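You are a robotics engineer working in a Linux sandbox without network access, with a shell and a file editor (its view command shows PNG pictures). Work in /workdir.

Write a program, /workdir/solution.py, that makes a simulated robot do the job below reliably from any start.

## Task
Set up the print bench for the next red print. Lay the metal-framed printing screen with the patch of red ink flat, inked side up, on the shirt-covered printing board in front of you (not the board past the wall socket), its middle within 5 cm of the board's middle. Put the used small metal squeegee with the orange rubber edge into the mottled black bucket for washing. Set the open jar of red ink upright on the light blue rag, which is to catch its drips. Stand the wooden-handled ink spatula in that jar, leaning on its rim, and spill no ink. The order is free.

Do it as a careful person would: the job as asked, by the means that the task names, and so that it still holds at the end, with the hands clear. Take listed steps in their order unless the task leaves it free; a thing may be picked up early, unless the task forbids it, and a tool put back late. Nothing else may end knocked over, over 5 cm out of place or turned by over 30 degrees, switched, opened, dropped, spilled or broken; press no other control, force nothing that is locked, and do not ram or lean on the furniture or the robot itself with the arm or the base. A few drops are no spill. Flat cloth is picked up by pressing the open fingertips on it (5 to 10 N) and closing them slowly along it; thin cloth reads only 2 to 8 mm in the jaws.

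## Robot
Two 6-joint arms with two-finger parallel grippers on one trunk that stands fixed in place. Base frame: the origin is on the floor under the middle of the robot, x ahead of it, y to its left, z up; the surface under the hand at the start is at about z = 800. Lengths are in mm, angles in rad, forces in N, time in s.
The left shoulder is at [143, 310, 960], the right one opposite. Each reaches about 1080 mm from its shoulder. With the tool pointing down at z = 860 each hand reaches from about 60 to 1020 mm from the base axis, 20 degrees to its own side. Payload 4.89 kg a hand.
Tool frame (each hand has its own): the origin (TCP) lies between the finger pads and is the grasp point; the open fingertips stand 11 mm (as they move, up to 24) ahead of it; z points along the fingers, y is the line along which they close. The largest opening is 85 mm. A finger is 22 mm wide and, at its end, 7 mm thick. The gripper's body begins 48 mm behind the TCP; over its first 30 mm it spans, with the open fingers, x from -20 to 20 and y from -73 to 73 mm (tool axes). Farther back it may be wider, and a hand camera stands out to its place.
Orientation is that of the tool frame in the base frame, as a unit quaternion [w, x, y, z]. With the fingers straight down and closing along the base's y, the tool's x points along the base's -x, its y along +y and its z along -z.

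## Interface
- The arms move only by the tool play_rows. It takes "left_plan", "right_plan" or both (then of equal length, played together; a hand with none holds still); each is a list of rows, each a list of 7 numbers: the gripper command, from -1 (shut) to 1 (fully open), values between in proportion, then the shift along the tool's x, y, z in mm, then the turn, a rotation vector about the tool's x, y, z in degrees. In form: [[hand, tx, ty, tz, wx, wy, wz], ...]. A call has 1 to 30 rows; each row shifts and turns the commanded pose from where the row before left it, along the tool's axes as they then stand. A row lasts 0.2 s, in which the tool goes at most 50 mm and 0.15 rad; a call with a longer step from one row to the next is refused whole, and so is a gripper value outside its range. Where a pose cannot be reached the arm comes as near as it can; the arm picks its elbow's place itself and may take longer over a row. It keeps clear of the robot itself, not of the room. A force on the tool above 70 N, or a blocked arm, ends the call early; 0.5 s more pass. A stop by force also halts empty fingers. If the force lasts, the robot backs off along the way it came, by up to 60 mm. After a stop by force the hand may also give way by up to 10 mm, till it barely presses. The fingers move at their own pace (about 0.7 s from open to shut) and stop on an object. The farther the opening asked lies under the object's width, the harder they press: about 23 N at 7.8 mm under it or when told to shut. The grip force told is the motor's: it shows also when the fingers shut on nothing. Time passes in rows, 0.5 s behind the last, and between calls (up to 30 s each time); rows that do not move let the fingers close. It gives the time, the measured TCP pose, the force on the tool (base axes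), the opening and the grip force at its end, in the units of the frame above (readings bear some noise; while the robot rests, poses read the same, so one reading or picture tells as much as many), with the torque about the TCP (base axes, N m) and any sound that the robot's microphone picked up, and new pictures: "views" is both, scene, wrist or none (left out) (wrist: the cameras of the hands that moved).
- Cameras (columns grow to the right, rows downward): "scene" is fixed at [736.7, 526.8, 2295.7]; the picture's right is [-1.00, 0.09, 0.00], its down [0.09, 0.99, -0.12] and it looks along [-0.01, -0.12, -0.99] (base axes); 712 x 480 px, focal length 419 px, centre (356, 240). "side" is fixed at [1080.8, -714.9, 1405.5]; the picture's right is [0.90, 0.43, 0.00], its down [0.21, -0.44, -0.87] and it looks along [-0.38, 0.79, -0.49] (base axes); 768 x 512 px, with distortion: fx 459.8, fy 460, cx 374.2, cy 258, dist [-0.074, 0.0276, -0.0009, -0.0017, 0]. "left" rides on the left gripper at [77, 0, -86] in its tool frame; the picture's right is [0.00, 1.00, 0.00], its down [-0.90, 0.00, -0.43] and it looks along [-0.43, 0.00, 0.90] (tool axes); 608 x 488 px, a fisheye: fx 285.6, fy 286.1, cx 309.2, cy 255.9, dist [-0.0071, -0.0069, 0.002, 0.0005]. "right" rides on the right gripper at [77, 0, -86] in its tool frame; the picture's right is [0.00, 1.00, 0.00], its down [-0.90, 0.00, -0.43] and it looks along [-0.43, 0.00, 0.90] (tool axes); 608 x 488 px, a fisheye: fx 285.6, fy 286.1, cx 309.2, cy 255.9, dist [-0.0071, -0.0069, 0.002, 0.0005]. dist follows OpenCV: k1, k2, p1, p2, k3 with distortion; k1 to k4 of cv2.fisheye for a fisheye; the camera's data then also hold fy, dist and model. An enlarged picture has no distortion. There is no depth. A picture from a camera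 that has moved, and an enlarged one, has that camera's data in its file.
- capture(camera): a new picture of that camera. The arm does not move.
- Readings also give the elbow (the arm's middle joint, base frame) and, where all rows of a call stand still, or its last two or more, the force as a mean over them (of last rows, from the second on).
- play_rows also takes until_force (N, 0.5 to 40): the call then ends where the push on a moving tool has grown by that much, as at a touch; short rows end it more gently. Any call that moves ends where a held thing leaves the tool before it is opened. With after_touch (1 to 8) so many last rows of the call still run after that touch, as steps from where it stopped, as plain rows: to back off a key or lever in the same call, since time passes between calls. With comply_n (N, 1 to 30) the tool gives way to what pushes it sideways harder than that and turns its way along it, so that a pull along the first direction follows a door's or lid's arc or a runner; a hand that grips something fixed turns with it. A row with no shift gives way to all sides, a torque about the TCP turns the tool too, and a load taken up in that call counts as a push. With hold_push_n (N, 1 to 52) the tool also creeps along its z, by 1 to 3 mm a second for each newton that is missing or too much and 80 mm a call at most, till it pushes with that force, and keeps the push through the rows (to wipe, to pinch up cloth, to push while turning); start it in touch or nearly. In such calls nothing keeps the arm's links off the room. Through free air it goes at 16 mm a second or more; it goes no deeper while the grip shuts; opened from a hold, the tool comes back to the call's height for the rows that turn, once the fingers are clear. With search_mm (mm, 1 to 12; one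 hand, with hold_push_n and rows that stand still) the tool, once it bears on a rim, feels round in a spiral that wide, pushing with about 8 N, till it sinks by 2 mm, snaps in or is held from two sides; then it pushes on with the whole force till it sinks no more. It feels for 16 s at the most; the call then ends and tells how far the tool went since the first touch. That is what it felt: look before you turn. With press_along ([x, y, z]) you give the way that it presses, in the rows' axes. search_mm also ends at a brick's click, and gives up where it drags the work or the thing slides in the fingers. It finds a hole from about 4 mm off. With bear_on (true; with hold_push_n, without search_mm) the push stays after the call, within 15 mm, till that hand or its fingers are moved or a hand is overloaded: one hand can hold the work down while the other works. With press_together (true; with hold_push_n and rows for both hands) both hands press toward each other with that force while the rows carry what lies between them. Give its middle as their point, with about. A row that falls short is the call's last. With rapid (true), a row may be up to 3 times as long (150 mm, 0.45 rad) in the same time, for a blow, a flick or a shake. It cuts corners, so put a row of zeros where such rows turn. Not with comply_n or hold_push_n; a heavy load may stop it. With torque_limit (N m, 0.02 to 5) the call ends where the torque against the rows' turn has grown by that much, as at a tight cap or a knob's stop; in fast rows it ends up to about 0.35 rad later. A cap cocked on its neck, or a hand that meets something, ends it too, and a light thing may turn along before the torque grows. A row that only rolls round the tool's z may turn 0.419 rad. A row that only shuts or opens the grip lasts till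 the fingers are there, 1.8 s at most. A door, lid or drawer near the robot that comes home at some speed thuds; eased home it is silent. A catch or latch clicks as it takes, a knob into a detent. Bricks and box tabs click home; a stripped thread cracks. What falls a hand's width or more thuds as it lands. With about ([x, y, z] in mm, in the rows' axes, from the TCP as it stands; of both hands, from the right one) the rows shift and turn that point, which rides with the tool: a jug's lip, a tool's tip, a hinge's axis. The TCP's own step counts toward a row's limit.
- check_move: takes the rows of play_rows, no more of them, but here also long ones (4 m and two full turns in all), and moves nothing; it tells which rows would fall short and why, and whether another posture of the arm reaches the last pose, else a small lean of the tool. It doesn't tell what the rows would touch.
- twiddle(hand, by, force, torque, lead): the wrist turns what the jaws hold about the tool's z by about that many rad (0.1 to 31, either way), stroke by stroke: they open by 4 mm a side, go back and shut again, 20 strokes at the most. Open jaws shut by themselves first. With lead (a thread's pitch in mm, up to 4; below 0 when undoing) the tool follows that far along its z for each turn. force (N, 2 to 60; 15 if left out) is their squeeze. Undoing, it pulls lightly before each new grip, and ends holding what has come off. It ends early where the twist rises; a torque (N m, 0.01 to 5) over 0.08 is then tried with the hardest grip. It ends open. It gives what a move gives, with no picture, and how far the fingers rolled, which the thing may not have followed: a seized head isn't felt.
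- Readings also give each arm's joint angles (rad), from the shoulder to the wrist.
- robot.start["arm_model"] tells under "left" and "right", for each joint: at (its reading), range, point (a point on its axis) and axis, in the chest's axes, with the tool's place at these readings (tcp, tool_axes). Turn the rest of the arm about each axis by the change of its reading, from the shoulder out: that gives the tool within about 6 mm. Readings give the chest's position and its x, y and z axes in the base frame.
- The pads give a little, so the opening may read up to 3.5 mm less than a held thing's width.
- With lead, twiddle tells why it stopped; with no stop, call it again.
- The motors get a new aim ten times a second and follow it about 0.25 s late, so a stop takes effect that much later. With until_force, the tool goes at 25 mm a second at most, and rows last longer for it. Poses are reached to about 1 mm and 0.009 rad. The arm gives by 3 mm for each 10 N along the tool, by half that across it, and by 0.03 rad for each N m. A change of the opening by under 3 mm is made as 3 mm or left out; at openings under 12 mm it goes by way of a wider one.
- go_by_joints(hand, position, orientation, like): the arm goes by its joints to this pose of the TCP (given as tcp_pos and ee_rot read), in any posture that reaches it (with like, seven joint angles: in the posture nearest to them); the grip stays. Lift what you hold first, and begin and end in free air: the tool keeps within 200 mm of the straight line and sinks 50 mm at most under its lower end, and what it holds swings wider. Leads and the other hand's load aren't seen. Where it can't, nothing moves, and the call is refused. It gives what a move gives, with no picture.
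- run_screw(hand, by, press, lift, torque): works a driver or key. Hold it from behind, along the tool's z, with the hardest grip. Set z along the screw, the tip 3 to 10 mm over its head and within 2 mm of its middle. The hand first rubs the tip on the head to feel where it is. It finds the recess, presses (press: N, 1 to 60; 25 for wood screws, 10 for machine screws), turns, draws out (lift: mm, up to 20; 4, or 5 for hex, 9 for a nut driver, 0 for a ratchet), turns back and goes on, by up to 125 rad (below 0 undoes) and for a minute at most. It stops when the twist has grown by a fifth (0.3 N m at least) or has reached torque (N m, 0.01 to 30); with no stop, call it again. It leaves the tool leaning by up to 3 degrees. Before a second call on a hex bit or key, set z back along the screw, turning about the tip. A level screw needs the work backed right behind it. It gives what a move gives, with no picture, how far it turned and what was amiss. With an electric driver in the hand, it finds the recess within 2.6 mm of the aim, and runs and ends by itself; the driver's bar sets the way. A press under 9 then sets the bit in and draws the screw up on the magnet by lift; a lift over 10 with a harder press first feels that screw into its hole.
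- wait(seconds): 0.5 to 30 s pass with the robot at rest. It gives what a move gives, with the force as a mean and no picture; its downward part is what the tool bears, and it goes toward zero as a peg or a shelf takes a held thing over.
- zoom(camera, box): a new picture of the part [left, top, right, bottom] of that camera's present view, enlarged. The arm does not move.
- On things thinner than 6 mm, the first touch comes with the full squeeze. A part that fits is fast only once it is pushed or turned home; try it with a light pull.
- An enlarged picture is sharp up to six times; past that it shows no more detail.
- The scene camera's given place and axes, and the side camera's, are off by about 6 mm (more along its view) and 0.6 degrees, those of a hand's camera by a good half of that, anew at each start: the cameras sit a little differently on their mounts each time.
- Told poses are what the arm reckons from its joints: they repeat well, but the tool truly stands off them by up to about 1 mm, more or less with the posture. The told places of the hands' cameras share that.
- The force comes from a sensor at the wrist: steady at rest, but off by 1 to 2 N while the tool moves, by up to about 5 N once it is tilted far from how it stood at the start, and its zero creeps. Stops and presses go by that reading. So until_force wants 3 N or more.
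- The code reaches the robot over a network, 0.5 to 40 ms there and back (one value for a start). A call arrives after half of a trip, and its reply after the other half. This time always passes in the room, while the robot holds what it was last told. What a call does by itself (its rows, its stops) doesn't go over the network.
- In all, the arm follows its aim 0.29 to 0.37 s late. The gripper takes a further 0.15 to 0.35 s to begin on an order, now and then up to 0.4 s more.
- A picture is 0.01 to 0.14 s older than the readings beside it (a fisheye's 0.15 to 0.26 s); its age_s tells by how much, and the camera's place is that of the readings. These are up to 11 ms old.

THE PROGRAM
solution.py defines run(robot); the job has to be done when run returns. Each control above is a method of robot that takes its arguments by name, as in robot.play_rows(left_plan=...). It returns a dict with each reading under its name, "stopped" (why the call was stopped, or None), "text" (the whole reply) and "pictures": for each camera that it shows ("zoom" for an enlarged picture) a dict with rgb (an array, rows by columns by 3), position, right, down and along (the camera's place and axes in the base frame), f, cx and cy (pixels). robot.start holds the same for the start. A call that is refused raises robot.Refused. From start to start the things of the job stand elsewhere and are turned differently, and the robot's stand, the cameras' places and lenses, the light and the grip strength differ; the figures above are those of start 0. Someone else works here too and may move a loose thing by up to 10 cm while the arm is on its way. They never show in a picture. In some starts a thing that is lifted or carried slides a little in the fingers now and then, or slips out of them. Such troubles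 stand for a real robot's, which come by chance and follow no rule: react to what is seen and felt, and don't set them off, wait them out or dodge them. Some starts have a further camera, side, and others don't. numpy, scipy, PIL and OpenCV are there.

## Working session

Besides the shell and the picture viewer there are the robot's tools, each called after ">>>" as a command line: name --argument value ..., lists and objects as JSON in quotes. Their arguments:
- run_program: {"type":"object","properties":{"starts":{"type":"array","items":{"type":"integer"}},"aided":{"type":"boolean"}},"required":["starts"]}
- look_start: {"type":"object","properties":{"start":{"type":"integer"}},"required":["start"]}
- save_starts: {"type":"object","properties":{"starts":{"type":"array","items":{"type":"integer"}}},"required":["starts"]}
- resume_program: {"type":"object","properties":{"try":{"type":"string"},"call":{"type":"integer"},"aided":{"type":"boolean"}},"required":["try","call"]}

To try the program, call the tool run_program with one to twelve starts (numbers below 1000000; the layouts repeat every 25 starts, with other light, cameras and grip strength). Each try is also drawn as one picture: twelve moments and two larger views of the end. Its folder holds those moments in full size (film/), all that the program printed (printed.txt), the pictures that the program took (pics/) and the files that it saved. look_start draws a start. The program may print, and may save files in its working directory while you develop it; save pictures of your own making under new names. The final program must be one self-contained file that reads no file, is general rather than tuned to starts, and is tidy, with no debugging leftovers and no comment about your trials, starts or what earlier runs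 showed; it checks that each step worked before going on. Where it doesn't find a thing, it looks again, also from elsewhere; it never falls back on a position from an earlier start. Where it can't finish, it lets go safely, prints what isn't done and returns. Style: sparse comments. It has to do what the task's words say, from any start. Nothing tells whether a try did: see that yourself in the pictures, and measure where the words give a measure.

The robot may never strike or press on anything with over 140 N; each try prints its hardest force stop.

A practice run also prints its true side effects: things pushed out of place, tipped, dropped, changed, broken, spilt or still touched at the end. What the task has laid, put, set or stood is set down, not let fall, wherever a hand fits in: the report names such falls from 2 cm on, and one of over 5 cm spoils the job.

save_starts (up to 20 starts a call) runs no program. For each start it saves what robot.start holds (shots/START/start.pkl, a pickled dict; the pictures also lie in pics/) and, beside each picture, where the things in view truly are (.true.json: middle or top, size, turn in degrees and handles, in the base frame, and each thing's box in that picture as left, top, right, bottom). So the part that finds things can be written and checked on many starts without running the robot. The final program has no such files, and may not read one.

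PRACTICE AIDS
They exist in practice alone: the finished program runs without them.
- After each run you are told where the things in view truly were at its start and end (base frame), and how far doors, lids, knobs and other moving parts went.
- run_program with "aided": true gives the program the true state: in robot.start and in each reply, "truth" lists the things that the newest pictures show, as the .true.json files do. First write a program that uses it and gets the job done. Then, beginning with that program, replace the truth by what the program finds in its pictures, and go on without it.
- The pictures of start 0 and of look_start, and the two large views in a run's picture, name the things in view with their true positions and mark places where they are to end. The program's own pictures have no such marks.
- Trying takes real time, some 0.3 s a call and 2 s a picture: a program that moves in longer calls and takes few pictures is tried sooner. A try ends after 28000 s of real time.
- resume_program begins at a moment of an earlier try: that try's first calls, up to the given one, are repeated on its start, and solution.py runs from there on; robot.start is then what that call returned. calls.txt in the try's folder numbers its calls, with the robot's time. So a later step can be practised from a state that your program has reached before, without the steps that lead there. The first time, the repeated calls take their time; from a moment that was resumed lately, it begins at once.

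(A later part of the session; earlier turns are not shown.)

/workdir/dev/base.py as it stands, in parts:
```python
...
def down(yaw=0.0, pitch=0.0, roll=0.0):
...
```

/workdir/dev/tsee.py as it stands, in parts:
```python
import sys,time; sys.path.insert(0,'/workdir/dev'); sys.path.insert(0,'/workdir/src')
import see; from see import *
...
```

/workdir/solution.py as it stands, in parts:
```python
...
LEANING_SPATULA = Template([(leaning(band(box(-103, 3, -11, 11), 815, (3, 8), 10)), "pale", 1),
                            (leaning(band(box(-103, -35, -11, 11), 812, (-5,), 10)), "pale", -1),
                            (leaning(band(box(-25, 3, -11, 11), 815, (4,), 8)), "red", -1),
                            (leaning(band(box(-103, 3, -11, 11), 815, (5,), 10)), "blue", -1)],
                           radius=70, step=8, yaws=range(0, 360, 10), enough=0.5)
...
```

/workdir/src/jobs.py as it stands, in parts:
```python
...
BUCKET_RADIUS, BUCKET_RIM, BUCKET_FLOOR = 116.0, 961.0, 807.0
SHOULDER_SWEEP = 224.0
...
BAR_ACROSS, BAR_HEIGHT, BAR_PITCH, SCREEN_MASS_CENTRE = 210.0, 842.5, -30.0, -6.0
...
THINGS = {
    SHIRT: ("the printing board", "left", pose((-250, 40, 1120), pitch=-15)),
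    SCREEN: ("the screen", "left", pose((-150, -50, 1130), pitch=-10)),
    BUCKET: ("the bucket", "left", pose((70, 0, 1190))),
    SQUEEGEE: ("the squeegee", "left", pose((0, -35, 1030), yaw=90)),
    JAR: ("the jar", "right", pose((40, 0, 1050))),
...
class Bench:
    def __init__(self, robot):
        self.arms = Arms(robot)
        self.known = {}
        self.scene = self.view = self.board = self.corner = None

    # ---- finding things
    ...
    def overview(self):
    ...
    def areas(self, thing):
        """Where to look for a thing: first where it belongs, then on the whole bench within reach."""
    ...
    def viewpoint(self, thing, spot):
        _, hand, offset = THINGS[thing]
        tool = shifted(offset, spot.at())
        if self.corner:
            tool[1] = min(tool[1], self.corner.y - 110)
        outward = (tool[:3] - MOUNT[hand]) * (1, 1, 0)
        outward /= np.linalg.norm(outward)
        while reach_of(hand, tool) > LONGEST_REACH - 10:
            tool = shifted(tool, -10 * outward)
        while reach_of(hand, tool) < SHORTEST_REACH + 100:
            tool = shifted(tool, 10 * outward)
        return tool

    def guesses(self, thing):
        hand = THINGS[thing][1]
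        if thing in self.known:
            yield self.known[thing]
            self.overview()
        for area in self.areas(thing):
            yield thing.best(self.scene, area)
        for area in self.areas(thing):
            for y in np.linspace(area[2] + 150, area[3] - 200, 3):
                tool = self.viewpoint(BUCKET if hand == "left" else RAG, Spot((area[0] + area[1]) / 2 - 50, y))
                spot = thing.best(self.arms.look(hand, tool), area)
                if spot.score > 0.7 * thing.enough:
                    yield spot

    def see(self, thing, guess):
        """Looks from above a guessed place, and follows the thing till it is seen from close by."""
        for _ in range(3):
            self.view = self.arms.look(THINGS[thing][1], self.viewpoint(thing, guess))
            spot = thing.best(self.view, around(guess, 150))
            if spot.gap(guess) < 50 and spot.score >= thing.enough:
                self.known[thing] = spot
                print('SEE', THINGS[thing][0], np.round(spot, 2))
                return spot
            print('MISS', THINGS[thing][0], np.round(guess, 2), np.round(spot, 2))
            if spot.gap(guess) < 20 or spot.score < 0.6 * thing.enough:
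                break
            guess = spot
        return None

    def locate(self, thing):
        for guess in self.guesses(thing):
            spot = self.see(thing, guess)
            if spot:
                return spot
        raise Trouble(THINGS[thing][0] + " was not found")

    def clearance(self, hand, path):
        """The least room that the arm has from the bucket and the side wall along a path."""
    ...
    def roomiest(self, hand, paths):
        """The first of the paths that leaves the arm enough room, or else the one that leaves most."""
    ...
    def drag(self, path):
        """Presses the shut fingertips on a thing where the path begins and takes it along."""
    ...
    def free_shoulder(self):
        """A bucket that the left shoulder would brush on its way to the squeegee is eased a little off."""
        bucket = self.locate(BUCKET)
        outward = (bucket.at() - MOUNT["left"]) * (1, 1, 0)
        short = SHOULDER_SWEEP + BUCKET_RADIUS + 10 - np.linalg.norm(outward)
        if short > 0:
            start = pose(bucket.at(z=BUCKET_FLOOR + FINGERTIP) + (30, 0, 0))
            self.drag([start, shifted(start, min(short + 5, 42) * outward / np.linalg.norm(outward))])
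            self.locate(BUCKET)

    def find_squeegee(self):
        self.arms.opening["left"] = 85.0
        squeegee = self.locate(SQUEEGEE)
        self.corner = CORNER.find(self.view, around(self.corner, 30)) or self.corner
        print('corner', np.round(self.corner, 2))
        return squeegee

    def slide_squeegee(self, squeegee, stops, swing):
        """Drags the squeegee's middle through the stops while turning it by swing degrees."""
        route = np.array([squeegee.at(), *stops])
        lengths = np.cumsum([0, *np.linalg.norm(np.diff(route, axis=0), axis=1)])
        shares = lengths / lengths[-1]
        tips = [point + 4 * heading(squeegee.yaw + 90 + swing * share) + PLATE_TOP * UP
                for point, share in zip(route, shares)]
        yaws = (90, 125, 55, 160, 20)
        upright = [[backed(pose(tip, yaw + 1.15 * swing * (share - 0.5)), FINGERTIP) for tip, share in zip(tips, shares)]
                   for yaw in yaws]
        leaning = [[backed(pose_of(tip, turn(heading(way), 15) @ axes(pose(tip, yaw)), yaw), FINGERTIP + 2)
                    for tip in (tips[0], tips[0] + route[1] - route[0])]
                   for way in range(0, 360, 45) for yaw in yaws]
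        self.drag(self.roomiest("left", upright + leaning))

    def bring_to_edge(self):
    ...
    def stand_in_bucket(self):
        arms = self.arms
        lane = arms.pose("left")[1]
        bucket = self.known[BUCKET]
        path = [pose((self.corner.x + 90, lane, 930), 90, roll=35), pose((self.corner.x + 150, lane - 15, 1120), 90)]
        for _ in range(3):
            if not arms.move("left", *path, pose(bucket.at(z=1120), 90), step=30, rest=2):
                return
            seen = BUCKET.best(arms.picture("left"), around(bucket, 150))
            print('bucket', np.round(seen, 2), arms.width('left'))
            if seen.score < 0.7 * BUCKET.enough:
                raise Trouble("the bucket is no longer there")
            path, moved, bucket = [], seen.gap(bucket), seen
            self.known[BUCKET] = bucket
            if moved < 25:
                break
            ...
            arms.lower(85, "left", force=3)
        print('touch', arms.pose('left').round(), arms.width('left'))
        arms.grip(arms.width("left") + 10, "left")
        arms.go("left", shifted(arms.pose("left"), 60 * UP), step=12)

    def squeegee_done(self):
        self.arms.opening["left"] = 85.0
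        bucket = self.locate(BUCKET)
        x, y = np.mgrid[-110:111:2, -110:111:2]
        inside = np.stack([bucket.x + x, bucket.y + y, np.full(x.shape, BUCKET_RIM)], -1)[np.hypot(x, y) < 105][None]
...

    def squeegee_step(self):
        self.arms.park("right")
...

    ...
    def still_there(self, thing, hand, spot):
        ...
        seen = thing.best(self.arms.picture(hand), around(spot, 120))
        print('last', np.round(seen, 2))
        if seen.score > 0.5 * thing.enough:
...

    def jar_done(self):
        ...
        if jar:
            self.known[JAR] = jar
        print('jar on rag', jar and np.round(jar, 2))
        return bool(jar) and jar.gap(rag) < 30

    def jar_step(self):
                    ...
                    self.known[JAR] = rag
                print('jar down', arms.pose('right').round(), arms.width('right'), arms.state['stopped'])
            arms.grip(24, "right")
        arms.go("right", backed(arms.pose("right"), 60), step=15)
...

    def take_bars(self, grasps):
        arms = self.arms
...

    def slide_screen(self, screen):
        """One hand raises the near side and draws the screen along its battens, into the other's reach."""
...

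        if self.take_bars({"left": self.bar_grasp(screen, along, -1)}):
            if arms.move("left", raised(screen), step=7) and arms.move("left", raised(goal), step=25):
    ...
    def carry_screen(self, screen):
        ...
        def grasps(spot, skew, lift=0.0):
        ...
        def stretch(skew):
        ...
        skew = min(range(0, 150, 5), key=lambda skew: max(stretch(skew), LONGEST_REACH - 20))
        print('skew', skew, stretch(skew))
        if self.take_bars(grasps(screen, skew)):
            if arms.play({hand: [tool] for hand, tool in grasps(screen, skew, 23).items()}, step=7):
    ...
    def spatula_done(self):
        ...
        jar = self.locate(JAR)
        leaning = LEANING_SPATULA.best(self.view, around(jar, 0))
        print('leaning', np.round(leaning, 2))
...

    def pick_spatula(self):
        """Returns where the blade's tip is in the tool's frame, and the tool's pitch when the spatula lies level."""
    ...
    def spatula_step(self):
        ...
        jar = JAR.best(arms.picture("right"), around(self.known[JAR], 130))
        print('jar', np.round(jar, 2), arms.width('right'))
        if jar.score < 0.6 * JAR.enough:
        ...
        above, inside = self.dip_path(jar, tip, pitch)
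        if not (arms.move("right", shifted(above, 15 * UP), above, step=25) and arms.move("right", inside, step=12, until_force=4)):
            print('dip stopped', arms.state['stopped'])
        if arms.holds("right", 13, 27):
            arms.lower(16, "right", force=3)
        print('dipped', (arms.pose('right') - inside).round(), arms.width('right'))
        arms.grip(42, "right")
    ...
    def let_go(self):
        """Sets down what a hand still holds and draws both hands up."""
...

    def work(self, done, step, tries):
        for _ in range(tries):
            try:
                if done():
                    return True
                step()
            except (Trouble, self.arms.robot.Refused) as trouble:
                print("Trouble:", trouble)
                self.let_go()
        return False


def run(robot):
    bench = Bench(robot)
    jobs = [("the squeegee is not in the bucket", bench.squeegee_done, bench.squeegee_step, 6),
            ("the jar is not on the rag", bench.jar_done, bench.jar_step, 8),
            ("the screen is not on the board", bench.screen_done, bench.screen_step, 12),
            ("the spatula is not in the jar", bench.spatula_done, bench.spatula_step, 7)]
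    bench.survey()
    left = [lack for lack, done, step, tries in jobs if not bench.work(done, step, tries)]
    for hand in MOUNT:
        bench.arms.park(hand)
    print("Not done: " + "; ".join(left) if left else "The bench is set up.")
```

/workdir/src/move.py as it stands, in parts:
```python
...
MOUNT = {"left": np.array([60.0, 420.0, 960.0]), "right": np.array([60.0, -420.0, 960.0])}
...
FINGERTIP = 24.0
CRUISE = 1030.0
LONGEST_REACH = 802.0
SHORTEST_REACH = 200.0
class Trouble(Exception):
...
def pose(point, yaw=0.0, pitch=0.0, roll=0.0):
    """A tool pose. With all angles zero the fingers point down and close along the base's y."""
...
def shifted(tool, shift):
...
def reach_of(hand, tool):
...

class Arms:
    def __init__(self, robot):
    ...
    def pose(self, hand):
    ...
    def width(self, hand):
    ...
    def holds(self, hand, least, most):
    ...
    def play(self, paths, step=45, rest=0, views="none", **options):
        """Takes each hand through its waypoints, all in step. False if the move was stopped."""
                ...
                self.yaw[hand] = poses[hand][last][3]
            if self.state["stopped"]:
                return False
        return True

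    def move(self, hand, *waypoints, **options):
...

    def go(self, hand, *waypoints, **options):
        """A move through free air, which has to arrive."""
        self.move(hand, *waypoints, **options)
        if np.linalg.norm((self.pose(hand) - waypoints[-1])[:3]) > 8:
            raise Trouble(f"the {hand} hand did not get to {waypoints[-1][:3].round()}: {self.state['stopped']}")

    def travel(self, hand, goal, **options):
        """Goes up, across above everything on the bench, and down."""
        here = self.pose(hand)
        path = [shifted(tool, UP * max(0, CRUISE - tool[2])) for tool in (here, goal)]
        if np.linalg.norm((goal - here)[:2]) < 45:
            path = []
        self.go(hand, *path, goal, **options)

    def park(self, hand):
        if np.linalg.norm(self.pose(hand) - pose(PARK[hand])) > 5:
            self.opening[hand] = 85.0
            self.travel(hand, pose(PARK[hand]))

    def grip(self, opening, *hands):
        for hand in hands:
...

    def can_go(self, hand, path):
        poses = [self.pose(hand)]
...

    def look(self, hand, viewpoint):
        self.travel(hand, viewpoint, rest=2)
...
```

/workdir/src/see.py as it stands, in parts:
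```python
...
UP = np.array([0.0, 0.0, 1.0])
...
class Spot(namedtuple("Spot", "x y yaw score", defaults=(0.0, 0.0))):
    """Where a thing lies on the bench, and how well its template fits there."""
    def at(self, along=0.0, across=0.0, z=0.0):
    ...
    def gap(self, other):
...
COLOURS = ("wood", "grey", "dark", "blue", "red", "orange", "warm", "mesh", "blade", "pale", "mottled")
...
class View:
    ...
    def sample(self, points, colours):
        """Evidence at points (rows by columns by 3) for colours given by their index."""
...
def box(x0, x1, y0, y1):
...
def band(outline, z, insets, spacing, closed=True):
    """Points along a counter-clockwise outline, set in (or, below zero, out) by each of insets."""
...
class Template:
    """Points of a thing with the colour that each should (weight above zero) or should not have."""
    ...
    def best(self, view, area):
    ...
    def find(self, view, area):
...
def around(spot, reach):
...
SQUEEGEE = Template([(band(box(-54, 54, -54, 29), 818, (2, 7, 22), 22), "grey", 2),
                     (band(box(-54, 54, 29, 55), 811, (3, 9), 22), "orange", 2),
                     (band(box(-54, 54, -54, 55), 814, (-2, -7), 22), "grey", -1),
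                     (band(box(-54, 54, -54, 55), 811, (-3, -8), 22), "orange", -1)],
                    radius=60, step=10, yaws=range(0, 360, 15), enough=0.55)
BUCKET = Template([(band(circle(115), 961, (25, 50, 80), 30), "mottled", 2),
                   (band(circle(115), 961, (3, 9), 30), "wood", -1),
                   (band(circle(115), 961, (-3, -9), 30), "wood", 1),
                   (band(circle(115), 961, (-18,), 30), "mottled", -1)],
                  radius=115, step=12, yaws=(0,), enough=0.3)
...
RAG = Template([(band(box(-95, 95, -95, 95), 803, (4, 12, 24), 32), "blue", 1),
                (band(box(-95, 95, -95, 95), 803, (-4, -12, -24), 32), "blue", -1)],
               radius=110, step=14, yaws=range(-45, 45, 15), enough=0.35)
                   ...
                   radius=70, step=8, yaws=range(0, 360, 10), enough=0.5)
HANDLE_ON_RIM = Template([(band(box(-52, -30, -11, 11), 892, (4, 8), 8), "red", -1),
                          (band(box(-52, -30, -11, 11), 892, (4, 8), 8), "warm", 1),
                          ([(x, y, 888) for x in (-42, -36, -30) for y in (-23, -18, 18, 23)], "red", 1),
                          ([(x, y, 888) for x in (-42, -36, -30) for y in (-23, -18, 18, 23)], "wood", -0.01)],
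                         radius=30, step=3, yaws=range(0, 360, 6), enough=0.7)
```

```bash
cd /workdir && cat > dev/sub.py <<'E'
def sub(f,a,b,n=1):
    f='/workdir/src/'+f+'.py'
    s=open(f).read(); assert s.count(a)>=1,(f,a)
    assert n==0 or s.count(a)==1,('many',f,a)
    open(f,'w').write(s.replace(a,b))
def cut(f,a,b,new):
    f='/workdir/src/'+f+'.py'
    s=open(f).read(); i=s.index(a); j=s.index(b,i) if b else len(s)
    open(f,'w').write(s[:i]+new+s[j:])
E
cat > src/debug.py <<'E'


def note(*things):
    def short(t):
        if isinstance(t, Spot):
            return "(%.0f,%.0f,%.0f|%.2f)" % tuple(t)
        if isinstance(t, np.ndarray):
            return "[" + ",".join("%.0f" % v for v in t) + "]"
        if isinstance(t, float):
            return "%.1f" % t
        if isinstance(t, (list, tuple)):
            return " ".join(short(v) for v in t)
        return str(t)[:70]
    with open("notes.txt", "a") as f:
        f.write(short(things) + "\n")
E
cat > dev/build.sh <<'E'
# sh dev/build.sh -> debugging build; sh dev/build.sh final -> clean build
cd /workdir
if [ "$1" = final ]; then cat src/see.py src/move.py src/jobs.py | grep -v '^ *note(' > solution.py
else cat src/see.py src/move.py src/jobs.py src/debug.py > solution.py; fi
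python -c "import solution"
E
python - <<'E'
import sys; sys.path.insert(0,'/workdir/dev'); from sub import *
cut('see','HANDLE_ON_RIM =',None,'''HANDLE_ON_RIM = Template([(band(box(-52, -30, -11, 11), 892, (4, 8), 8), "red", -1),
                          ([(x, y, 888) for x in (-42, -36, -30) for y in (-23, -18, 18, 23)], "red", 1)],
                         radius=30, step=3, yaws=range(0, 360, 6), enough=0.55)
''')
sub('move','''class Arms:''','''def within_reach(hand, tool):
    outward = (tool[:3] - MOUNT[hand]) * (1, 1, 0)
    outward /= np.linalg.norm(outward)
    for _ in range(100):
        reach = reach_of(hand, tool)
        if SHORTEST_REACH < reach < LONGEST_REACH - 10:
            break
        tool = shifted(tool, (10 if reach <= SHORTEST_REACH else -10) * outward)
    return tool


class Arms:''')
cut('move','    def go(','    def park(','''    def go(self, hand, *waypoints, **options):
        """A move through free air, which has to arrive."""
        for path in (waypoints, waypoints[-1:]):
            free = self.move(hand, *path, **options)
            if np.linalg.norm((self.pose(hand) - waypoints[-1])[:3]) < 4:
                return
            note('short', hand, self.pose(hand), waypoints[-1], self.state['stopped'])
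            if not free:
                break
        raise Trouble(f"the {hand} hand did not get where it was sent")

    def travel(self, hand, goal, **options):
        """Goes up, across above everything on the bench, and down."""
        here = self.pose(hand)
        path = [within_reach(hand, shifted(tool, UP * max(0, CRUISE - tool[2]))) for tool in (here, goal)]
        if np.linalg.norm((goal - here)[:2]) < 45:
            path = []
        self.go(hand, *path, goal, **options)

''')
cut('move','    def can_go(','    def look(','')
sub('move','''            if self.state["stopped"]:
                return False''','''            if self.state["stopped"]:
                note('STOP', [(hand, self.pose(hand), self.width(hand)) for hand in paths], self.state['stopped'][18:])
                return False''')

sub('jobs','''        outward = (tool[:3] - MOUNT[hand]) * (1, 1, 0)
        outward /= np.linalg.norm(outward)
        while reach_of(hand, tool) > LONGEST_REACH - 10:
            tool = shifted(tool, -10 * outward)
        while reach_of(hand, tool) < SHORTEST_REACH + 100:
            tool = shifted(tool, 10 * outward)
        return tool
''','''        return within_reach(hand, tool, SHORTEST_REACH + 100)
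''')
sub('move','def within_reach(hand, tool):','def within_reach(hand, tool, shortest=SHORTEST_REACH):')
sub('move','if SHORTEST_REACH < reach <','if shortest < reach <')
sub('move','reach <= SHORTEST_REACH else','reach <= shortest else')
cut('jobs','    def guesses(','    def locate(','''    def guesses(self, thing):
        """Likely places: where it last was, then from the pictures at hand, then from new ones."""
        hand = THINGS[thing][1]
        if thing in self.known:
            yield self.known[thing]
            self.overview()
        for area in self.areas(thing):
            spots = [thing.best(view, area) for view in (self.scene, self.view) if view]
            yield from sorted((spot for spot in spots if spot.score > 0.6 * thing.enough), key=lambda spot: -spot.score)
            for y in np.linspace(area[2] + 150, area[3] - 200, 3):
                tool = self.viewpoint(BUCKET if hand == "left" else RAG, Spot((area[0] + area[1]) / 2 - 50, y))
                spot = thing.best(self.arms.look(hand, tool), area)
                if spot.score > 0.7 * thing.enough:
                    yield spot

    def see(self, thing, guess):
        """Looks from above a guessed place, and follows the thing till it is seen from close by."""
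        for _ in range(2):
            self.view = self.arms.look(THINGS[thing][1], self.viewpoint(thing, guess))
            spot = thing.best(self.view, around(guess, 150))
            if spot.gap(guess) < 50 and spot.score >= thing.enough:
                self.known[thing] = spot
                note('SEE', THINGS[thing][0][4:], spot)
                return spot
            note('MISS', THINGS[thing][0][4:], guess, spot)
            if spot.gap(guess) < 20 or spot.score < 0.6 * thing.enough:
                break
            guess = spot
        return None

''')
sub('jobs','''        bucket = self.locate(BUCKET)
        outward = (bucket.at() - MOUNT["left"]) * (1, 1, 0)
        short = SHOULDER_SWEEP + BUCKET_RADIUS + 10 - np.linalg.norm(outward)
        if short > 0:
            start = pose(bucket.at(z=BUCKET_FLOOR + FINGERTIP) + (30, 0, 0))
            self.drag([start, shifted(start, min(short + 5, 42) * outward / np.linalg.norm(outward))])
            self.locate(BUCKET)
''','''        bucket = self.known[BUCKET]
        outward = (bucket.at() - MOUNT["left"]) * (1, 1, 0)
        short = SHOULDER_SWEEP + BUCKET_RADIUS + 12 - np.linalg.norm(outward)
        if short > 0 and not self.bucket_eased:
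            self.bucket_eased = True
            start = pose(bucket.at(z=BUCKET_FLOOR + FINGERTIP) + (30, 0, 0))
            self.drag([start, shifted(start, min(short + 3, 37) * outward / np.linalg.norm(outward))])
            self.locate(BUCKET)
''')
sub('jobs','''        self.known = {}
''','''        self.known = {}
        self.bucket_eased = False
''')
sub('jobs','''        print('corner', np.round(self.corner, 2))
''','''        note('corner', self.corner)
''')
sub('jobs','''        self.drag(self.roomiest("left", upright + leaning))
''','''        path = self.roomiest("left", upright + leaning)
        note('drag', path, self.clearance("left", path))
        self.drag(path)
        self.known[SQUEEGEE] = Spot(*(squeegee.at() + (path[-1] - path[0])[:3])[:2])
''')
sub('jobs',"print('bucket', np.round(seen, 2), arms.width('left'))","note('bucket', seen, arms.width('left'))")
sub('jobs',"        print('touch', arms.pose('left').round(), arms.width('left'))\n","")
cut('jobs','        x, y = np.mgrid[-110','    def squeegee_step','''        x, y = np.mgrid[-88:89:2, -88:89:2]
        mouth = np.stack([bucket.x + x, bucket.y + y, np.full(x.shape, BUCKET_RIM)], -1)[np.hypot(x, y) < 88]
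        rubber = self.view.sample(mouth[None], COLOURS.index("warm")) > 0
        note('rubber', rubber.sum())
        return rubber.sum() >= 15

''')
sub('jobs',"print('last', np.round(seen, 2))","note('last', seen)")
sub('jobs',"print('jar on rag', jar and np.round(jar, 2))","note('jar on rag', jar)")
sub('jobs',"                print('jar down', arms.pose('right').round(), arms.width('right'), arms.state['stopped'])\n","")
cut('jobs','    def take_bars(','    def slide_screen(','''    def take_bars(self, screen, grasps):
        arms = self.arms
        for hand, grasp in grasps.items():
            arms.opening[hand] = 62.0
            arms.travel(hand, shifted(grasp, 38 * UP))
        if arms.play({hand: [grasp] for hand, grasp in grasps.items()}, step=8, until_force=7):
            arms.grip(0, *grasps)
        return all(arms.holds(hand, 25, 35) for hand in grasps)

    def leave_bars(self, *hands):
        arms = self.arms
        holding = [hand for hand in hands if arms.holds(hand, 25, 40)]
        for _ in range(3):
            heights = {hand: arms.pose(hand)[2] - BAR_HEIGHT for hand in holding}
            if max(heights.values(), default=0) < 6:
                break
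            arms.play({hand: [shifted(arms.pose(hand), (2 - heights[hand]) * UP)] for hand in holding},
                      step=4, until_force=18)
        note('bars', [(arms.pose(hand), arms.width(hand)) for hand in hands])
        arms.grip(58, *hands)
        arms.play({hand: [shifted(arms.pose(hand), 45 * UP)] for hand in hands}, step=20)

''')
sub('jobs','self.take_bars({"left"','self.take_bars(screen, {"left"')
sub('jobs','self.take_bars(grasps(','self.take_bars(screen, grasps(')
sub('jobs',"print('skew', skew, stretch(skew))","note('skew', skew, stretch(skew))")
cut('jobs','        leaning = LEANING_SPATULA','    def pick_spatula','''        note('leaning', HANDLE_ON_RIM.best(self.view, around(jar, 0)))
        return bool(HANDLE_ON_RIM.find(self.view, around(jar, 0)))

''')
sub('jobs',"print('jar', np.round(jar, 2), arms.width('right'))","note('jar', jar, arms.width('right'))")
sub('jobs','''        if not (arms.move("right", shifted(above, 15 * UP), above, step=25) and arms.move("right", inside, step=12, until_force=4)):
            print('dip stopped', arms.state['stopped'])
''','''        if arms.move("right", shifted(above, 15 * UP), above, step=25):
            arms.move("right", inside, step=12, until_force=4)
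''')
sub('jobs',"print('dipped', (arms.pose('right') - inside).round(), arms.width('right'))","note('dipped', arms.pose('right') - inside, arms.width('right'))")
cut('jobs','    def work(',None,'''    def work(self, done, step, tries):
        for remaining in range(tries, -1, -1):
            try:
                if done():
                    return True
                if remaining:
                    step()
            except (Trouble, self.arms.robot.Refused) as trouble:
                print("Trouble:", trouble)
                note('TROUBLE', trouble)
                self.let_go()
        return False


def run(robot):
    bench = Bench(robot)
    jobs = [("the squeegee is not in the bucket", bench.squeegee_done, bench.squeegee_step, 5),
            ("the jar is not on the rag", bench.jar_done, bench.jar_step, 8),
            ("the screen is not on the board", bench.screen_done, bench.screen_step, 10),
            ("the spatula is not in the jar", bench.spatula_done, bench.spatula_step, 6)]
    if bench.work(lambda: bench.board, bench.survey, 2):
        jobs = [job for job in jobs if not bench.work(*job[1:])]
    for hand in MOUNT:
        bench.arms.park(hand)
    print("Not done: " + "; ".join(job[0] for job in jobs) if jobs else "The bench is set up.")
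''')
E
sh dev/build.sh
```

```text
(no output)
```

>>> run_program --starts '[50,51,53,57,64,72]'

```text
start 50: the program ran to its end; ended at 258 s after 134 calls; force stops 0; side effects: none; picture: runs/015_start50/film.png
truly, at the start (base frame, mm): inking screen middle [931.0, 780.0, 827.0], turned -90.0 degrees; left platen top [928.0, 140.0, 812.0], turned -90.0 degrees; small squeegee middle [373.0, 896.0, 810.0], turned 149.0 degrees; small bucket middle [388.0, 639.0, 880.0], turned 86.0 degrees; red ink jar middle [366.0, 10.0, 843.0], turned 26.0 degrees; wiping rag middle [450.0, 211.0, 802.0], its own corners [[345.0, 298.0, 800.0], [360.0, 107.0, 800.0], [551.0, 126.0, 800.0], [535.0, 315.0, 800.0]], 96% lying open; ink spatula middle [363.0, -100.0, 808.0], turned 0.0 degrees; red jar top [366.0, 10.0, 804.0], turned 26.0 degrees
truly, at the end (base frame, mm): inking screen middle [922.0, 141.0, 829.0], turned -90.0 degrees; left platen top [928.0, 140.0, 812.0], turned -90.0 degrees; small squeegee middle [391.0, 640.0, 859.0], turned 12.0 degrees; small bucket middle [388.0, 639.0, 880.0], turned 86.0 degrees; red ink jar middle [450.0, 212.0, 843.0], turned 24.0 degrees; wiping rag middle [450.0, 212.0, 801.0], its own corners [[344.0, 301.0, 800.0], [359.0, 106.0, 800.0], [552.0, 126.0, 800.0], [537.0, 318.0, 800.0]], 98% lying open; ink spatula middle [363.0, -100.0, 808.0], turned 0.0 degrees; red jar top [449.0, 212.0, 805.0], turned 24.0 degrees
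Not done: the spatula is not in the jar

start 51: the program ran to its end; ended at 387 s after 199 calls; force stops 0; side effects: none; picture: runs/015_start51/film.png
truly, at the start (base frame, mm): inking screen middle [981.0, 730.0, 827.0], turned -90.0 degrees; left platen top [978.0, 90.0, 812.0], turned -90.0 degrees; small squeegee middle [488.0, 897.0, 810.0], turned 1.0 degrees; small bucket middle [488.0, 487.0, 880.0], turned 67.0 degrees; red ink jar middle [531.0, -256.0, 843.0], turned -164.0 degrees; wiping rag middle [500.0, 161.0, 802.0], its own corners [[395.0, 248.0, 800.0], [410.0, 57.0, 800.0], [601.0, 76.0, 800.0], [585.0, 265.0, 800.0]], 96% lying open; ink spatula middle [413.0, -150.0, 808.0], turned 0.0 degrees; red jar top [531.0, -256.0, 804.0], turned -164.0 degrees
truly, at the end (base frame, mm): inking screen middle [961.0, 95.0, 829.0], turned -90.0 degrees; left platen top [978.0, 90.0, 812.0], turned -90.0 degrees; small squeegee middle [493.0, 471.0, 859.0], turned 167.0 degrees; small bucket middle [488.0, 487.0, 880.0], turned 67.0 degrees; red ink jar middle [505.0, 156.0, 843.0], turned -166.0 degrees; wiping rag middle [500.0, 161.0, 801.0], its own corners [[394.0, 250.0, 800.0], [409.0, 56.0, 800.0], [602.0, 75.0, 800.0], [587.0, 268.0, 800.0]], 99% lying open; ink spatula middle [479.0, 175.0, 878.0], turned -36.0 degrees; red jar top [505.0, 156.0, 805.0], turned -166.0 degrees
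The bench is set up.

start 53: the program ran to its end; ended at 225 s after 114 calls; force stops 0; side effects: none; picture: runs/015_start53/film.png
truly, at the start (base frame, mm): inking screen middle [931.0, 730.0, 827.0], turned -90.0 degrees; left platen top [928.0, 90.0, 812.0], turned -90.0 degrees; small squeegee middle [411.0, 920.0, 810.0], turned 119.0 degrees; small bucket middle [450.0, 453.0, 880.0], turned -1.0 degrees; red ink jar middle [359.0, -23.0, 843.0], turned -55.0 degrees; wiping rag middle [450.0, 161.0, 802.0], its own corners [[345.0, 248.0, 800.0], [360.0, 57.0, 800.0], [551.0, 76.0, 800.0], [535.0, 265.0, 800.0]], 96% lying open; ink spatula middle [363.0, -150.0, 808.0], turned 0.0 degrees; red jar top [359.0, -23.0, 804.0], turned -55.0 degrees
truly, at the end (base frame, mm): inking screen middle [914.0, 92.0, 829.0], turned -90.0 degrees; left platen top [928.0, 90.0, 812.0], turned -90.0 degrees; small squeegee middle [448.0, 450.0, 859.0], turned -3.0 degrees; small bucket middle [450.0, 453.0, 880.0], turned -1.0 degrees; red ink jar middle [448.0, 155.0, 843.0], turned -53.0 degrees; wiping rag middle [450.0, 161.0, 801.0], its own corners [[344.0, 250.0, 800.0], [359.0, 56.0, 800.0], [553.0, 76.0, 800.0], [537.0, 268.0, 800.0]], 99% lying open; ink spatula middle [423.0, 174.0, 878.0], turned -38.0 degrees; red jar top [448.0, 155.0, 805.0], turned -53.0 degrees
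The bench is set up.

start 57: the program ran to its end; ended at 232 s after 112 calls; force stops 0; side effects: none; picture: runs/015_start57/film.png
truly, at the start (base frame, mm): inking screen middle [981.0, 780.0, 827.0], turned -90.0 degrees; left platen top [978.0, 140.0, 812.0], turned -90.0 degrees; small squeegee middle [427.0, 815.0, 810.0], turned 12.0 degrees; small bucket middle [500.0, 470.0, 880.0], turned -90.0 degrees; red ink jar middle [500.0, 10.0, 843.0], turned -90.0 degrees; wiping rag middle [500.0, 211.0, 802.0], its own corners [[395.0, 298.0, 800.0], [410.0, 107.0, 800.0], [601.0, 126.0, 800.0], [585.0, 315.0, 800.0]], 96% lying open; ink spatula middle [413.0, -100.0, 808.0], turned 0.0 degrees; red jar top [500.0, 10.0, 804.0], turned -90.0 degrees
truly, at the end (base frame, mm): inking screen middle [968.0, 144.0, 829.0], turned -90.0 degrees; left platen top [978.0, 140.0, 812.0], turned -90.0 degrees; small squeegee middle [503.0, 449.0, 859.0], turned -57.0 degrees; small bucket middle [500.0, 470.0, 880.0], turned -90.0 degrees; red ink jar middle [494.0, 213.0, 843.0], turned -85.0 degrees; wiping rag middle [500.0, 211.0, 801.0], its own corners [[394.0, 300.0, 800.0], [409.0, 106.0, 800.0], [602.0, 125.0, 800.0], [587.0, 318.0, 800.0]], 99% lying open; ink spatula middle [470.0, 233.0, 878.0], turned -40.0 degrees; red jar top [494.0, 213.0, 805.0], turned -85.0 degrees
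The bench is set up.

start 64: the program ran to its end; ended at 291 s after 155 calls; force stops 0; side effects: wiping rag was pushed out of place; picture: runs/015_start64/film.png
truly, at the start (base frame, mm): inking screen middle [881.0, 530.0, 827.0], turned -90.0 degrees; left platen top [878.0, -110.0, 812.0], turned -90.0 degrees; small squeegee middle [439.0, 718.0, 810.0], turned 175.0 degrees; small bucket middle [367.0, 287.0, 880.0], turned -176.0 degrees; red ink jar middle [388.0, -223.0, 843.0], turned 83.0 degrees; wiping rag middle [400.0, -39.0, 802.0], its own corners [[295.0, 48.0, 800.0], [310.0, -143.0, 800.0], [501.0, -124.0, 800.0], [485.0, 65.0, 800.0]], 96% lying open; ink spatula middle [313.0, -350.0, 808.0], turned 0.0 degrees; red jar top [388.0, -223.0, 804.0], turned 83.0 degrees
truly, at the end (base frame, mm): inking screen middle [866.0, -111.0, 829.0], turned -90.0 degrees; left platen top [878.0, -110.0, 812.0], turned -90.0 degrees; small squeegee middle [384.0, 282.0, 859.0], turned -19.0 degrees; small bucket middle [376.0, 283.0, 880.0], turned -175.0 degrees; red ink jar middle [405.0, 2.0, 844.0], turned 75.0 degrees; wiping rag middle [404.0, 47.0, 805.0], its own corners [[292.0, 84.0, 800.0], [339.0, -21.0, 800.0], [493.0, -18.0, 800.0], [482.0, 118.0, 800.0]], 55% lying open; ink spatula middle [378.0, 16.0, 879.0], turned -28.0 degrees; red jar top [405.0, 4.0, 806.0], turned 75.0 degrees
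The bench is set up.

start 72: the program ran to its end; ended at 240 s after 117 calls; force stops 0; side effects: none; picture: runs/015_start72/film.png
truly, at the start (base frame, mm): inking screen middle [981.0, 730.0, 827.0], turned -90.0 degrees; left platen top [978.0, 90.0, 812.0], turned -90.0 degrees; small squeegee middle [548.0, 647.0, 810.0], turned -92.0 degrees; small bucket middle [512.0, 406.0, 880.0], turned -2.0 degrees; red ink jar middle [561.0, -31.0, 843.0], turned -164.0 degrees; wiping rag middle [500.0, 161.0, 802.0], its own corners [[395.0, 248.0, 800.0], [410.0, 57.0, 800.0], [601.0, 76.0, 800.0], [585.0, 265.0, 800.0]], 96% lying open; ink spatula middle [413.0, -150.0, 808.0], turned 0.0 degrees; red jar top [561.0, -31.0, 804.0], turned -164.0 degrees
truly, at the end (base frame, mm): inking screen middle [972.0, 89.0, 829.0], turned -90.0 degrees; left platen top [978.0, 90.0, 812.0], turned -90.0 degrees; small squeegee middle [517.0, 408.0, 859.0], turned 1.0 degrees; small bucket middle [512.0, 406.0, 880.0], turned -2.0 degrees; red ink jar middle [496.0, 157.0, 843.0], turned -165.0 degrees; wiping rag middle [500.0, 161.0, 801.0], its own corners [[394.0, 250.0, 800.0], [409.0, 56.0, 800.0], [602.0, 76.0, 800.0], [587.0, 268.0, 800.0]], 99% lying open; ink spatula middle [472.0, 177.0, 879.0], turned -40.0 degrees; red jar top [496.0, 157.0, 805.0], turned -165.0 degrees
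The bench is set up.
```

```bash
cd /workdir && ls runs/015_start50; echo ---50; tail -32 runs/015_start50/notes.txt | cut -c1-170; echo ---64; cat runs/015_start64/notes.txt | cut -c1-170
```

```text
calls.txt
film
film.png
notes.txt
pics
printed.txt
solution.py
---50
SEE screen (922,784,1|0.74)
bars [893,157,845,0,-31,0] 30.1
SEE screen (912,370,1|0.74)
skew 65 780.2
bars [972,350,844,-0,-30,-0] 30.1 [842,-68,845,0,-30,-0] 30.1
SEE screen (914,144,-0|0.78)
SEE jar (449,214,0|0.91)
leaning (442,218,-133|0.13)
SEE spatula (363,-98,0|0.83)
last (372,-98,-1|0.74)
SEE jar (449,215,0|0.91)
leaning (445,215,-138|0.17)
SEE spatula (362,-97,-1|0.79)
last (372,-98,-1|0.73)
SEE jar (449,214,0|0.91)
leaning (445,215,-128|0.14)
SEE spatula (362,-98,1|0.82)
last (372,-99,1|0.73)
SEE jar (449,214,0|0.92)
leaning (446,215,-130|0.12)
SEE spatula (363,-98,0|0.79)
last (372,-99,1|0.70)
SEE jar (449,214,0|0.92)
leaning (442,217,-135|0.15)
SEE spatula (363,-98,0|0.82)
last (372,-98,-0|0.73)
SEE jar (449,215,0|0.92)
leaning (446,215,-128|0.14)
SEE spatula (362,-98,0|0.83)
last (372,-99,0|0.76)
SEE jar (449,214,0|0.91)
leaning (445,215,-139|0.15)
---64
SEE printing board (878,-110,0|0.63)
SEE bucket (377,285,0|0.61)
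rubber 0
STOP left [407,285,828,-0,-0,-0] 0.0 left hand): the force on the tool changed by as much as was asked; the
SEE bucket (379,277,0|0.63)
SEE squeegee (438,719,176|0.90)
corner (253,801,0|0.97)
drag [437,715,842,88,0,0] [274,705,842,92,0,0] 36.0
STOP left [438,715,843,88,0,-0] 0.0 left hand): the force on the tool changed by as much as was asked; the
short left [273,704,878,93,0,0] [275,706,882,92,-0,0] None
SEE squeegee (280,709,176|0.82)
corner (252,800,0|0.78)
drag [280,705,842,88,0,0] [273,704,842,92,0,0] 43.4
STOP left [281,706,842,88,0,-0] 0.0 left hand): the force on the tool changed by as much as was asked; the
short left [273,704,878,92,-0,0] [274,705,882,92,-0,0] None
SEE squeegee (274,709,-180|0.81)
corner (252,800,0|0.78)
STOP left [377,697,1040,90,-0,15] 0.0 (left hand): the held thing left the tool; the commanded pose is now t
SEE bucket (379,277,0|0.61)
rubber 0
MISS squeegee (274,709,-180|0.81) (357,684,-176|0.90)
SEE squeegee (357,684,-175|0.90)
corner (252,800,0|0.95)
drag [358,680,842,93,0,0] [273,704,842,87,0,0] 43.6
STOP left [357,681,842,93,-0,-0] 0.0 left hand): the force on the tool changed by as much as was asked; the
short left [274,705,878,87,0,0] [275,705,882,87,-0,0] None
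SEE squeegee (280,708,175|0.82)
corner (252,800,0|0.78)
drag [280,705,842,87,0,0] [273,704,842,93,0,0] 43.8
STOP left [281,705,842,87,-0,-0] 0.0 left hand): the force on the tool changed by as much as was asked; the
short left [273,704,878,92,0,0] [274,705,882,92,-0,0] None
SEE squeegee (273,708,179|0.81)
corner (252,800,0|0.78)
bucket (384,277,0|0.47) 16.0
STOP left [384,278,917,90,0,-0] 16.0 left hand): the force on the tool changed by as much as was asked; the
SEE bucket (381,278,0|0.64)
rubber 67
SEE rag (401,-37,5|0.97)
jar on rag None
SEE jar (392,-221,0|0.91)
last (389,-223,0|0.79)
STOP right [401,-90,901,-0,-0,-5] 2.8 right hand): the force on the tool changed by as much as was asked; th
SEE rag (409,3,9|0.50)
jar on rag (406,-34,0|0.92)
SEE jar (407,-34,0|0.93)
last (405,-36,0|0.77)
STOP right [409,-50,881,0,0,-6] 3.6 (right hand): the force on the tool changed by as much as was asked; t
SEE rag (411,9,11|0.43)
jar on rag (409,4,0|0.90)
SEE screen (878,532,-0|0.82)
STOP left [842,-96,848,0,-32,1] 30.0 left hand): the force on the tool changed by as much as was asked; the
bars [842,-96,848,0,-32,1] 30.0
SEE screen (864,116,-0|0.77)
skew 0 653.1
bars [857,100,845,0,-30,0] 30.0 [857,-320,845,0,-30,0] 30.0
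SEE screen (864,-108,-0|0.78)
SEE jar (409,4,0|0.91)
leaning (413,9,-138|0.29)
SEE spatula (317,-347,-1|0.83)
last (317,-348,-1|0.73)
jar (408,4,0|0.77) 22.1
STOP right [364,41,951,-40,67,-0] 22.1 right hand): the force on the tool changed by as much as was asked; th
STOP right [364,41,951,-39,67,-0] 22.1 right hand): the force on the tool changed by as much as was asked; th
dipped [-1,0,8,1,0,-0] 22.1
SEE jar (408,3,0|0.84)
leaning (405,6,-24|1.00)
```

View /workdir/runs/015_start64/film.png

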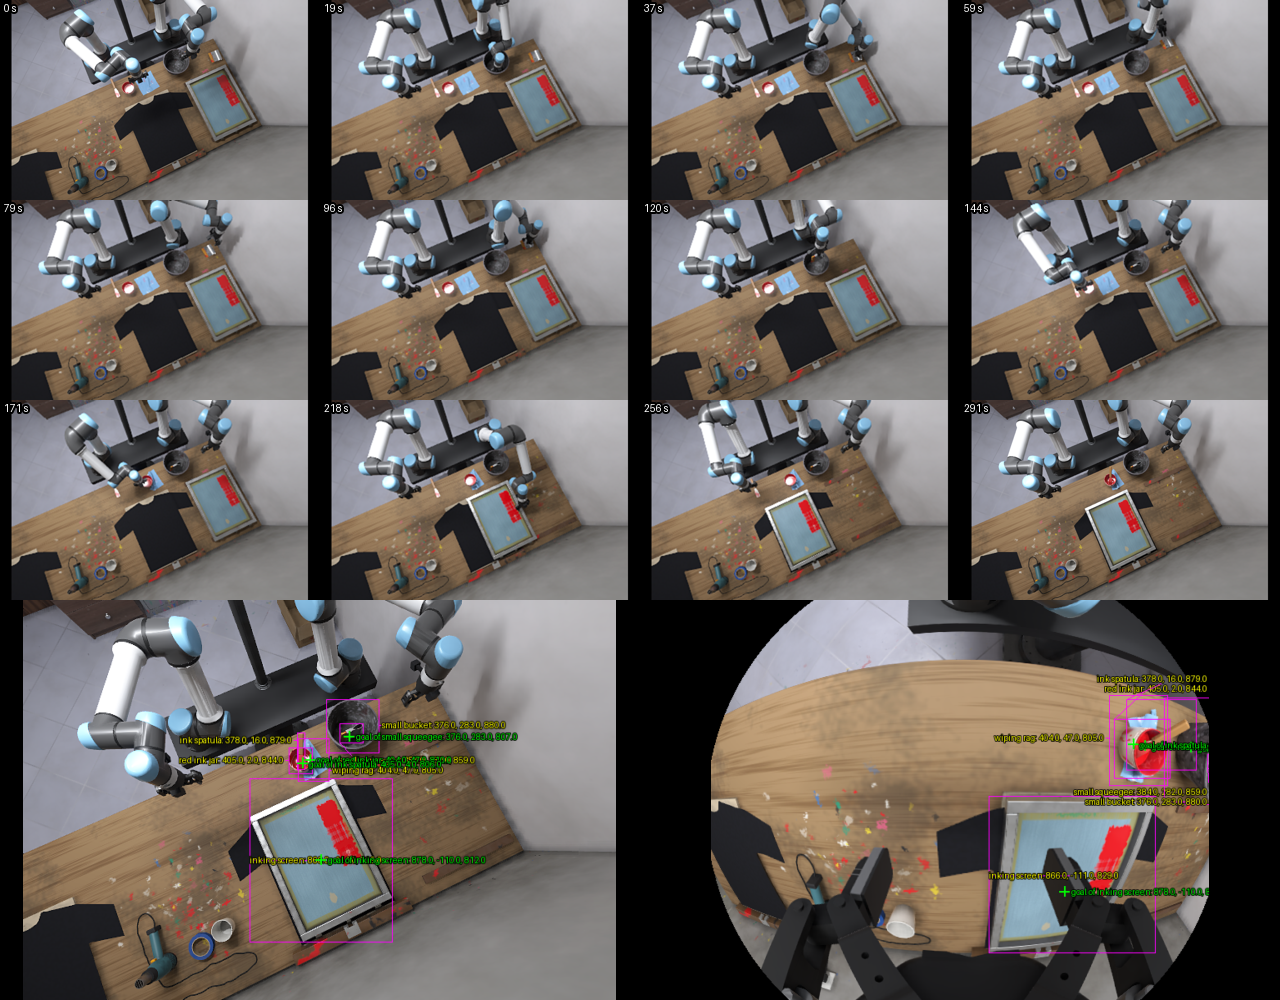

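```bash
cd /workdir && ls runs/015_start64/pics | grep right.png | tr '\n' ' '; ls runs/015_start64/film; python dev/mont.py /tmp/a.png 3 0.8 $(ls runs/015_start64/pics/*_right.png | sed -n 3,8p); cat runs/015_start51/notes.txt | grep -v corner | cut -c1-150 | head -90
```

```text
000_right.png 099_right.png 103_right.png 105_right.png 117_right.png 119_right.png 121_right.png 133_right.png 168_right.png 171_right.png 173_right.png 179_right.png 187_right.png 00_0s.png
01_19s.png
02_37s.png
03_59s.png
04_79s.png
05_96s.png
06_120s.png
07_144s.png
08_171s.png
09_218s.png
10_256s.png
11_291s.png
SEE printing board (975,95,0|0.64)
SEE bucket (489,498,0|0.65)
rubber 0
SEE squeegee (490,900,2|0.81)
drag [489,904,842,91,0,0] [370,912,842,89,0,0] 36.5
STOP left [489,903,842,91,0,0] 0.0 left hand): the force on the tool changed by as much as was asked; the
short left [370,912,876,89,0,-0] [372,912,882,89,-0,0] None
SEE squeegee (374,908,0|0.75)
STOP left [457,907,986,90,-0,25] 0.0 left hand): the held thing left the tool; the commanded pose is now th
SEE bucket (489,481,0|0.60)
rubber 0
MISS squeegee (374,908,0|0.75) (475,926,2|0.76)
SEE squeegee (476,930,2|0.78)
drag [475,927,843,90,-15,-0] [370,905,843,90,-15,-0] 54.9
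STOP left [475,927,844,90,-15,0] 0.0 left hand): the force on the tool changed by as much as was asked; the
short left [370,906,878,90,-15,-0] [372,906,884,90,-15,0] None
SEE squeegee (372,909,4|0.72)
STOP left [499,858,1121,90,-0,-0] 0.0 (left hand): the held thing left the tool; the commanded pose is now t
SEE bucket (488,497,0|0.63)
rubber 0
MISS squeegee (372,909,4|0.72) (476,1042,-94|0.32)
SEE squeegee (592,874,-18|0.81)
drag [594,878,842,80,0,0] [370,912,842,100,0,0] 36.5
STOP left [594,878,842,80,0,-0] 0.0 left hand): the force on the tool changed by as much as was asked; the
short left [370,912,877,100,-0,0] [371,913,882,100,-0,0] None
SEE squeegee (373,903,3|0.72)
STOP left [497,804,1121,90,-0,0] 0.0 (left hand): the held thing left the tool; the commanded pose is now t
SEE bucket (500,485,0|0.59)
rubber 0
SEE squeegee (401,940,25|0.70)
drag [399,937,843,90,-15,-0] [528,890,843,90,-15,-0] 45.8
STOP left [400,937,844,90,-15,0] 0.0 left hand): the force on the tool changed by as much as was asked; the
short left [529,891,878,90,-15,0] [528,893,884,90,-15,0] None
SEE squeegee (524,898,25|0.83)
drag [522,902,842,104,0,0] [448,897,842,76,0,0] 47.7
STOP left [523,901,842,104,0,-0] 0.0 left hand): the force on the tool changed by as much as was asked; the
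short left [449,898,876,76,-0,-0] [450,898,882,76,-1,0] None
SEE squeegee (449,894,2|0.83)
drag [448,898,842,91,0,0] [370,911,842,89,0,0] 36.5
STOP left [448,899,842,91,0,0] 0.0 left hand): the force on the tool changed by as much as was asked; the
short left [371,910,877,89,-0,0] [372,912,882,89,-0,0] None
SEE squeegee (377,906,3|0.75)
bucket (494,477,0|0.53) 15.9
STOP left [493,477,917,90,0,-0] 15.9 left hand): the force on the tool changed by as much as was asked; the
SEE bucket (489,498,0|0.66)
rubber 68
SEE rag (504,158,5|0.98)
jar on rag None
SEE jar (536,-257,0|0.86)
last (532,-257,0|0.69)
STOP right [537,-308,910,-0,0,-6] 0.0 right hand): the held thing left the tool; the commanded pose is now t
SEE rag (504,158,5|0.98)
jar on rag None
SEE jar (540,-262,0|0.84)
last (537,-257,0|0.68)
STOP right [540,-316,910,0,-0,-6] 0.0 right hand): the held thing left the tool; the commanded pose is now t
SEE rag (505,157,5|0.98)
jar on rag None
SEE jar (543,-268,0|0.84)
last (541,-262,0|0.69)
STOP right [505,103,887,-0,-0,-6] 2.9 (right hand): the force on the tool changed by as much as was asked; t
SEE rag (504,160,5|0.80)
jar on rag (508,154,0|0.89)
SEE screen (979,734,-0|0.81)
bars [940,109,849,-0,-31,-0] 29.9
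SEE screen (964,322,0|0.72)
skew 80 778.3
bars [1034,305,844,0,-30,-0] 29.9 [874,-114,844,0,-30,-0] 29.9
SEE screen (955,97,0|0.71)
SEE jar (508,154,0|0.89)
leaning (508,154,0|0.00)
SEE spatula (418,-153,0|0.86)
last (426,-152,-0|0.81)
jar (508,156,0|0.73) 22.0
STOP right [459,196,936,-40,47,-0] 22.0 right hand): the force on the tool changed by as much as was asked; th
dipped [0,-1,-12,-0,-0,-0] 22.0
SEE jar (509,153,0|0.84)
leaning (506,152,-36|1.00)
```

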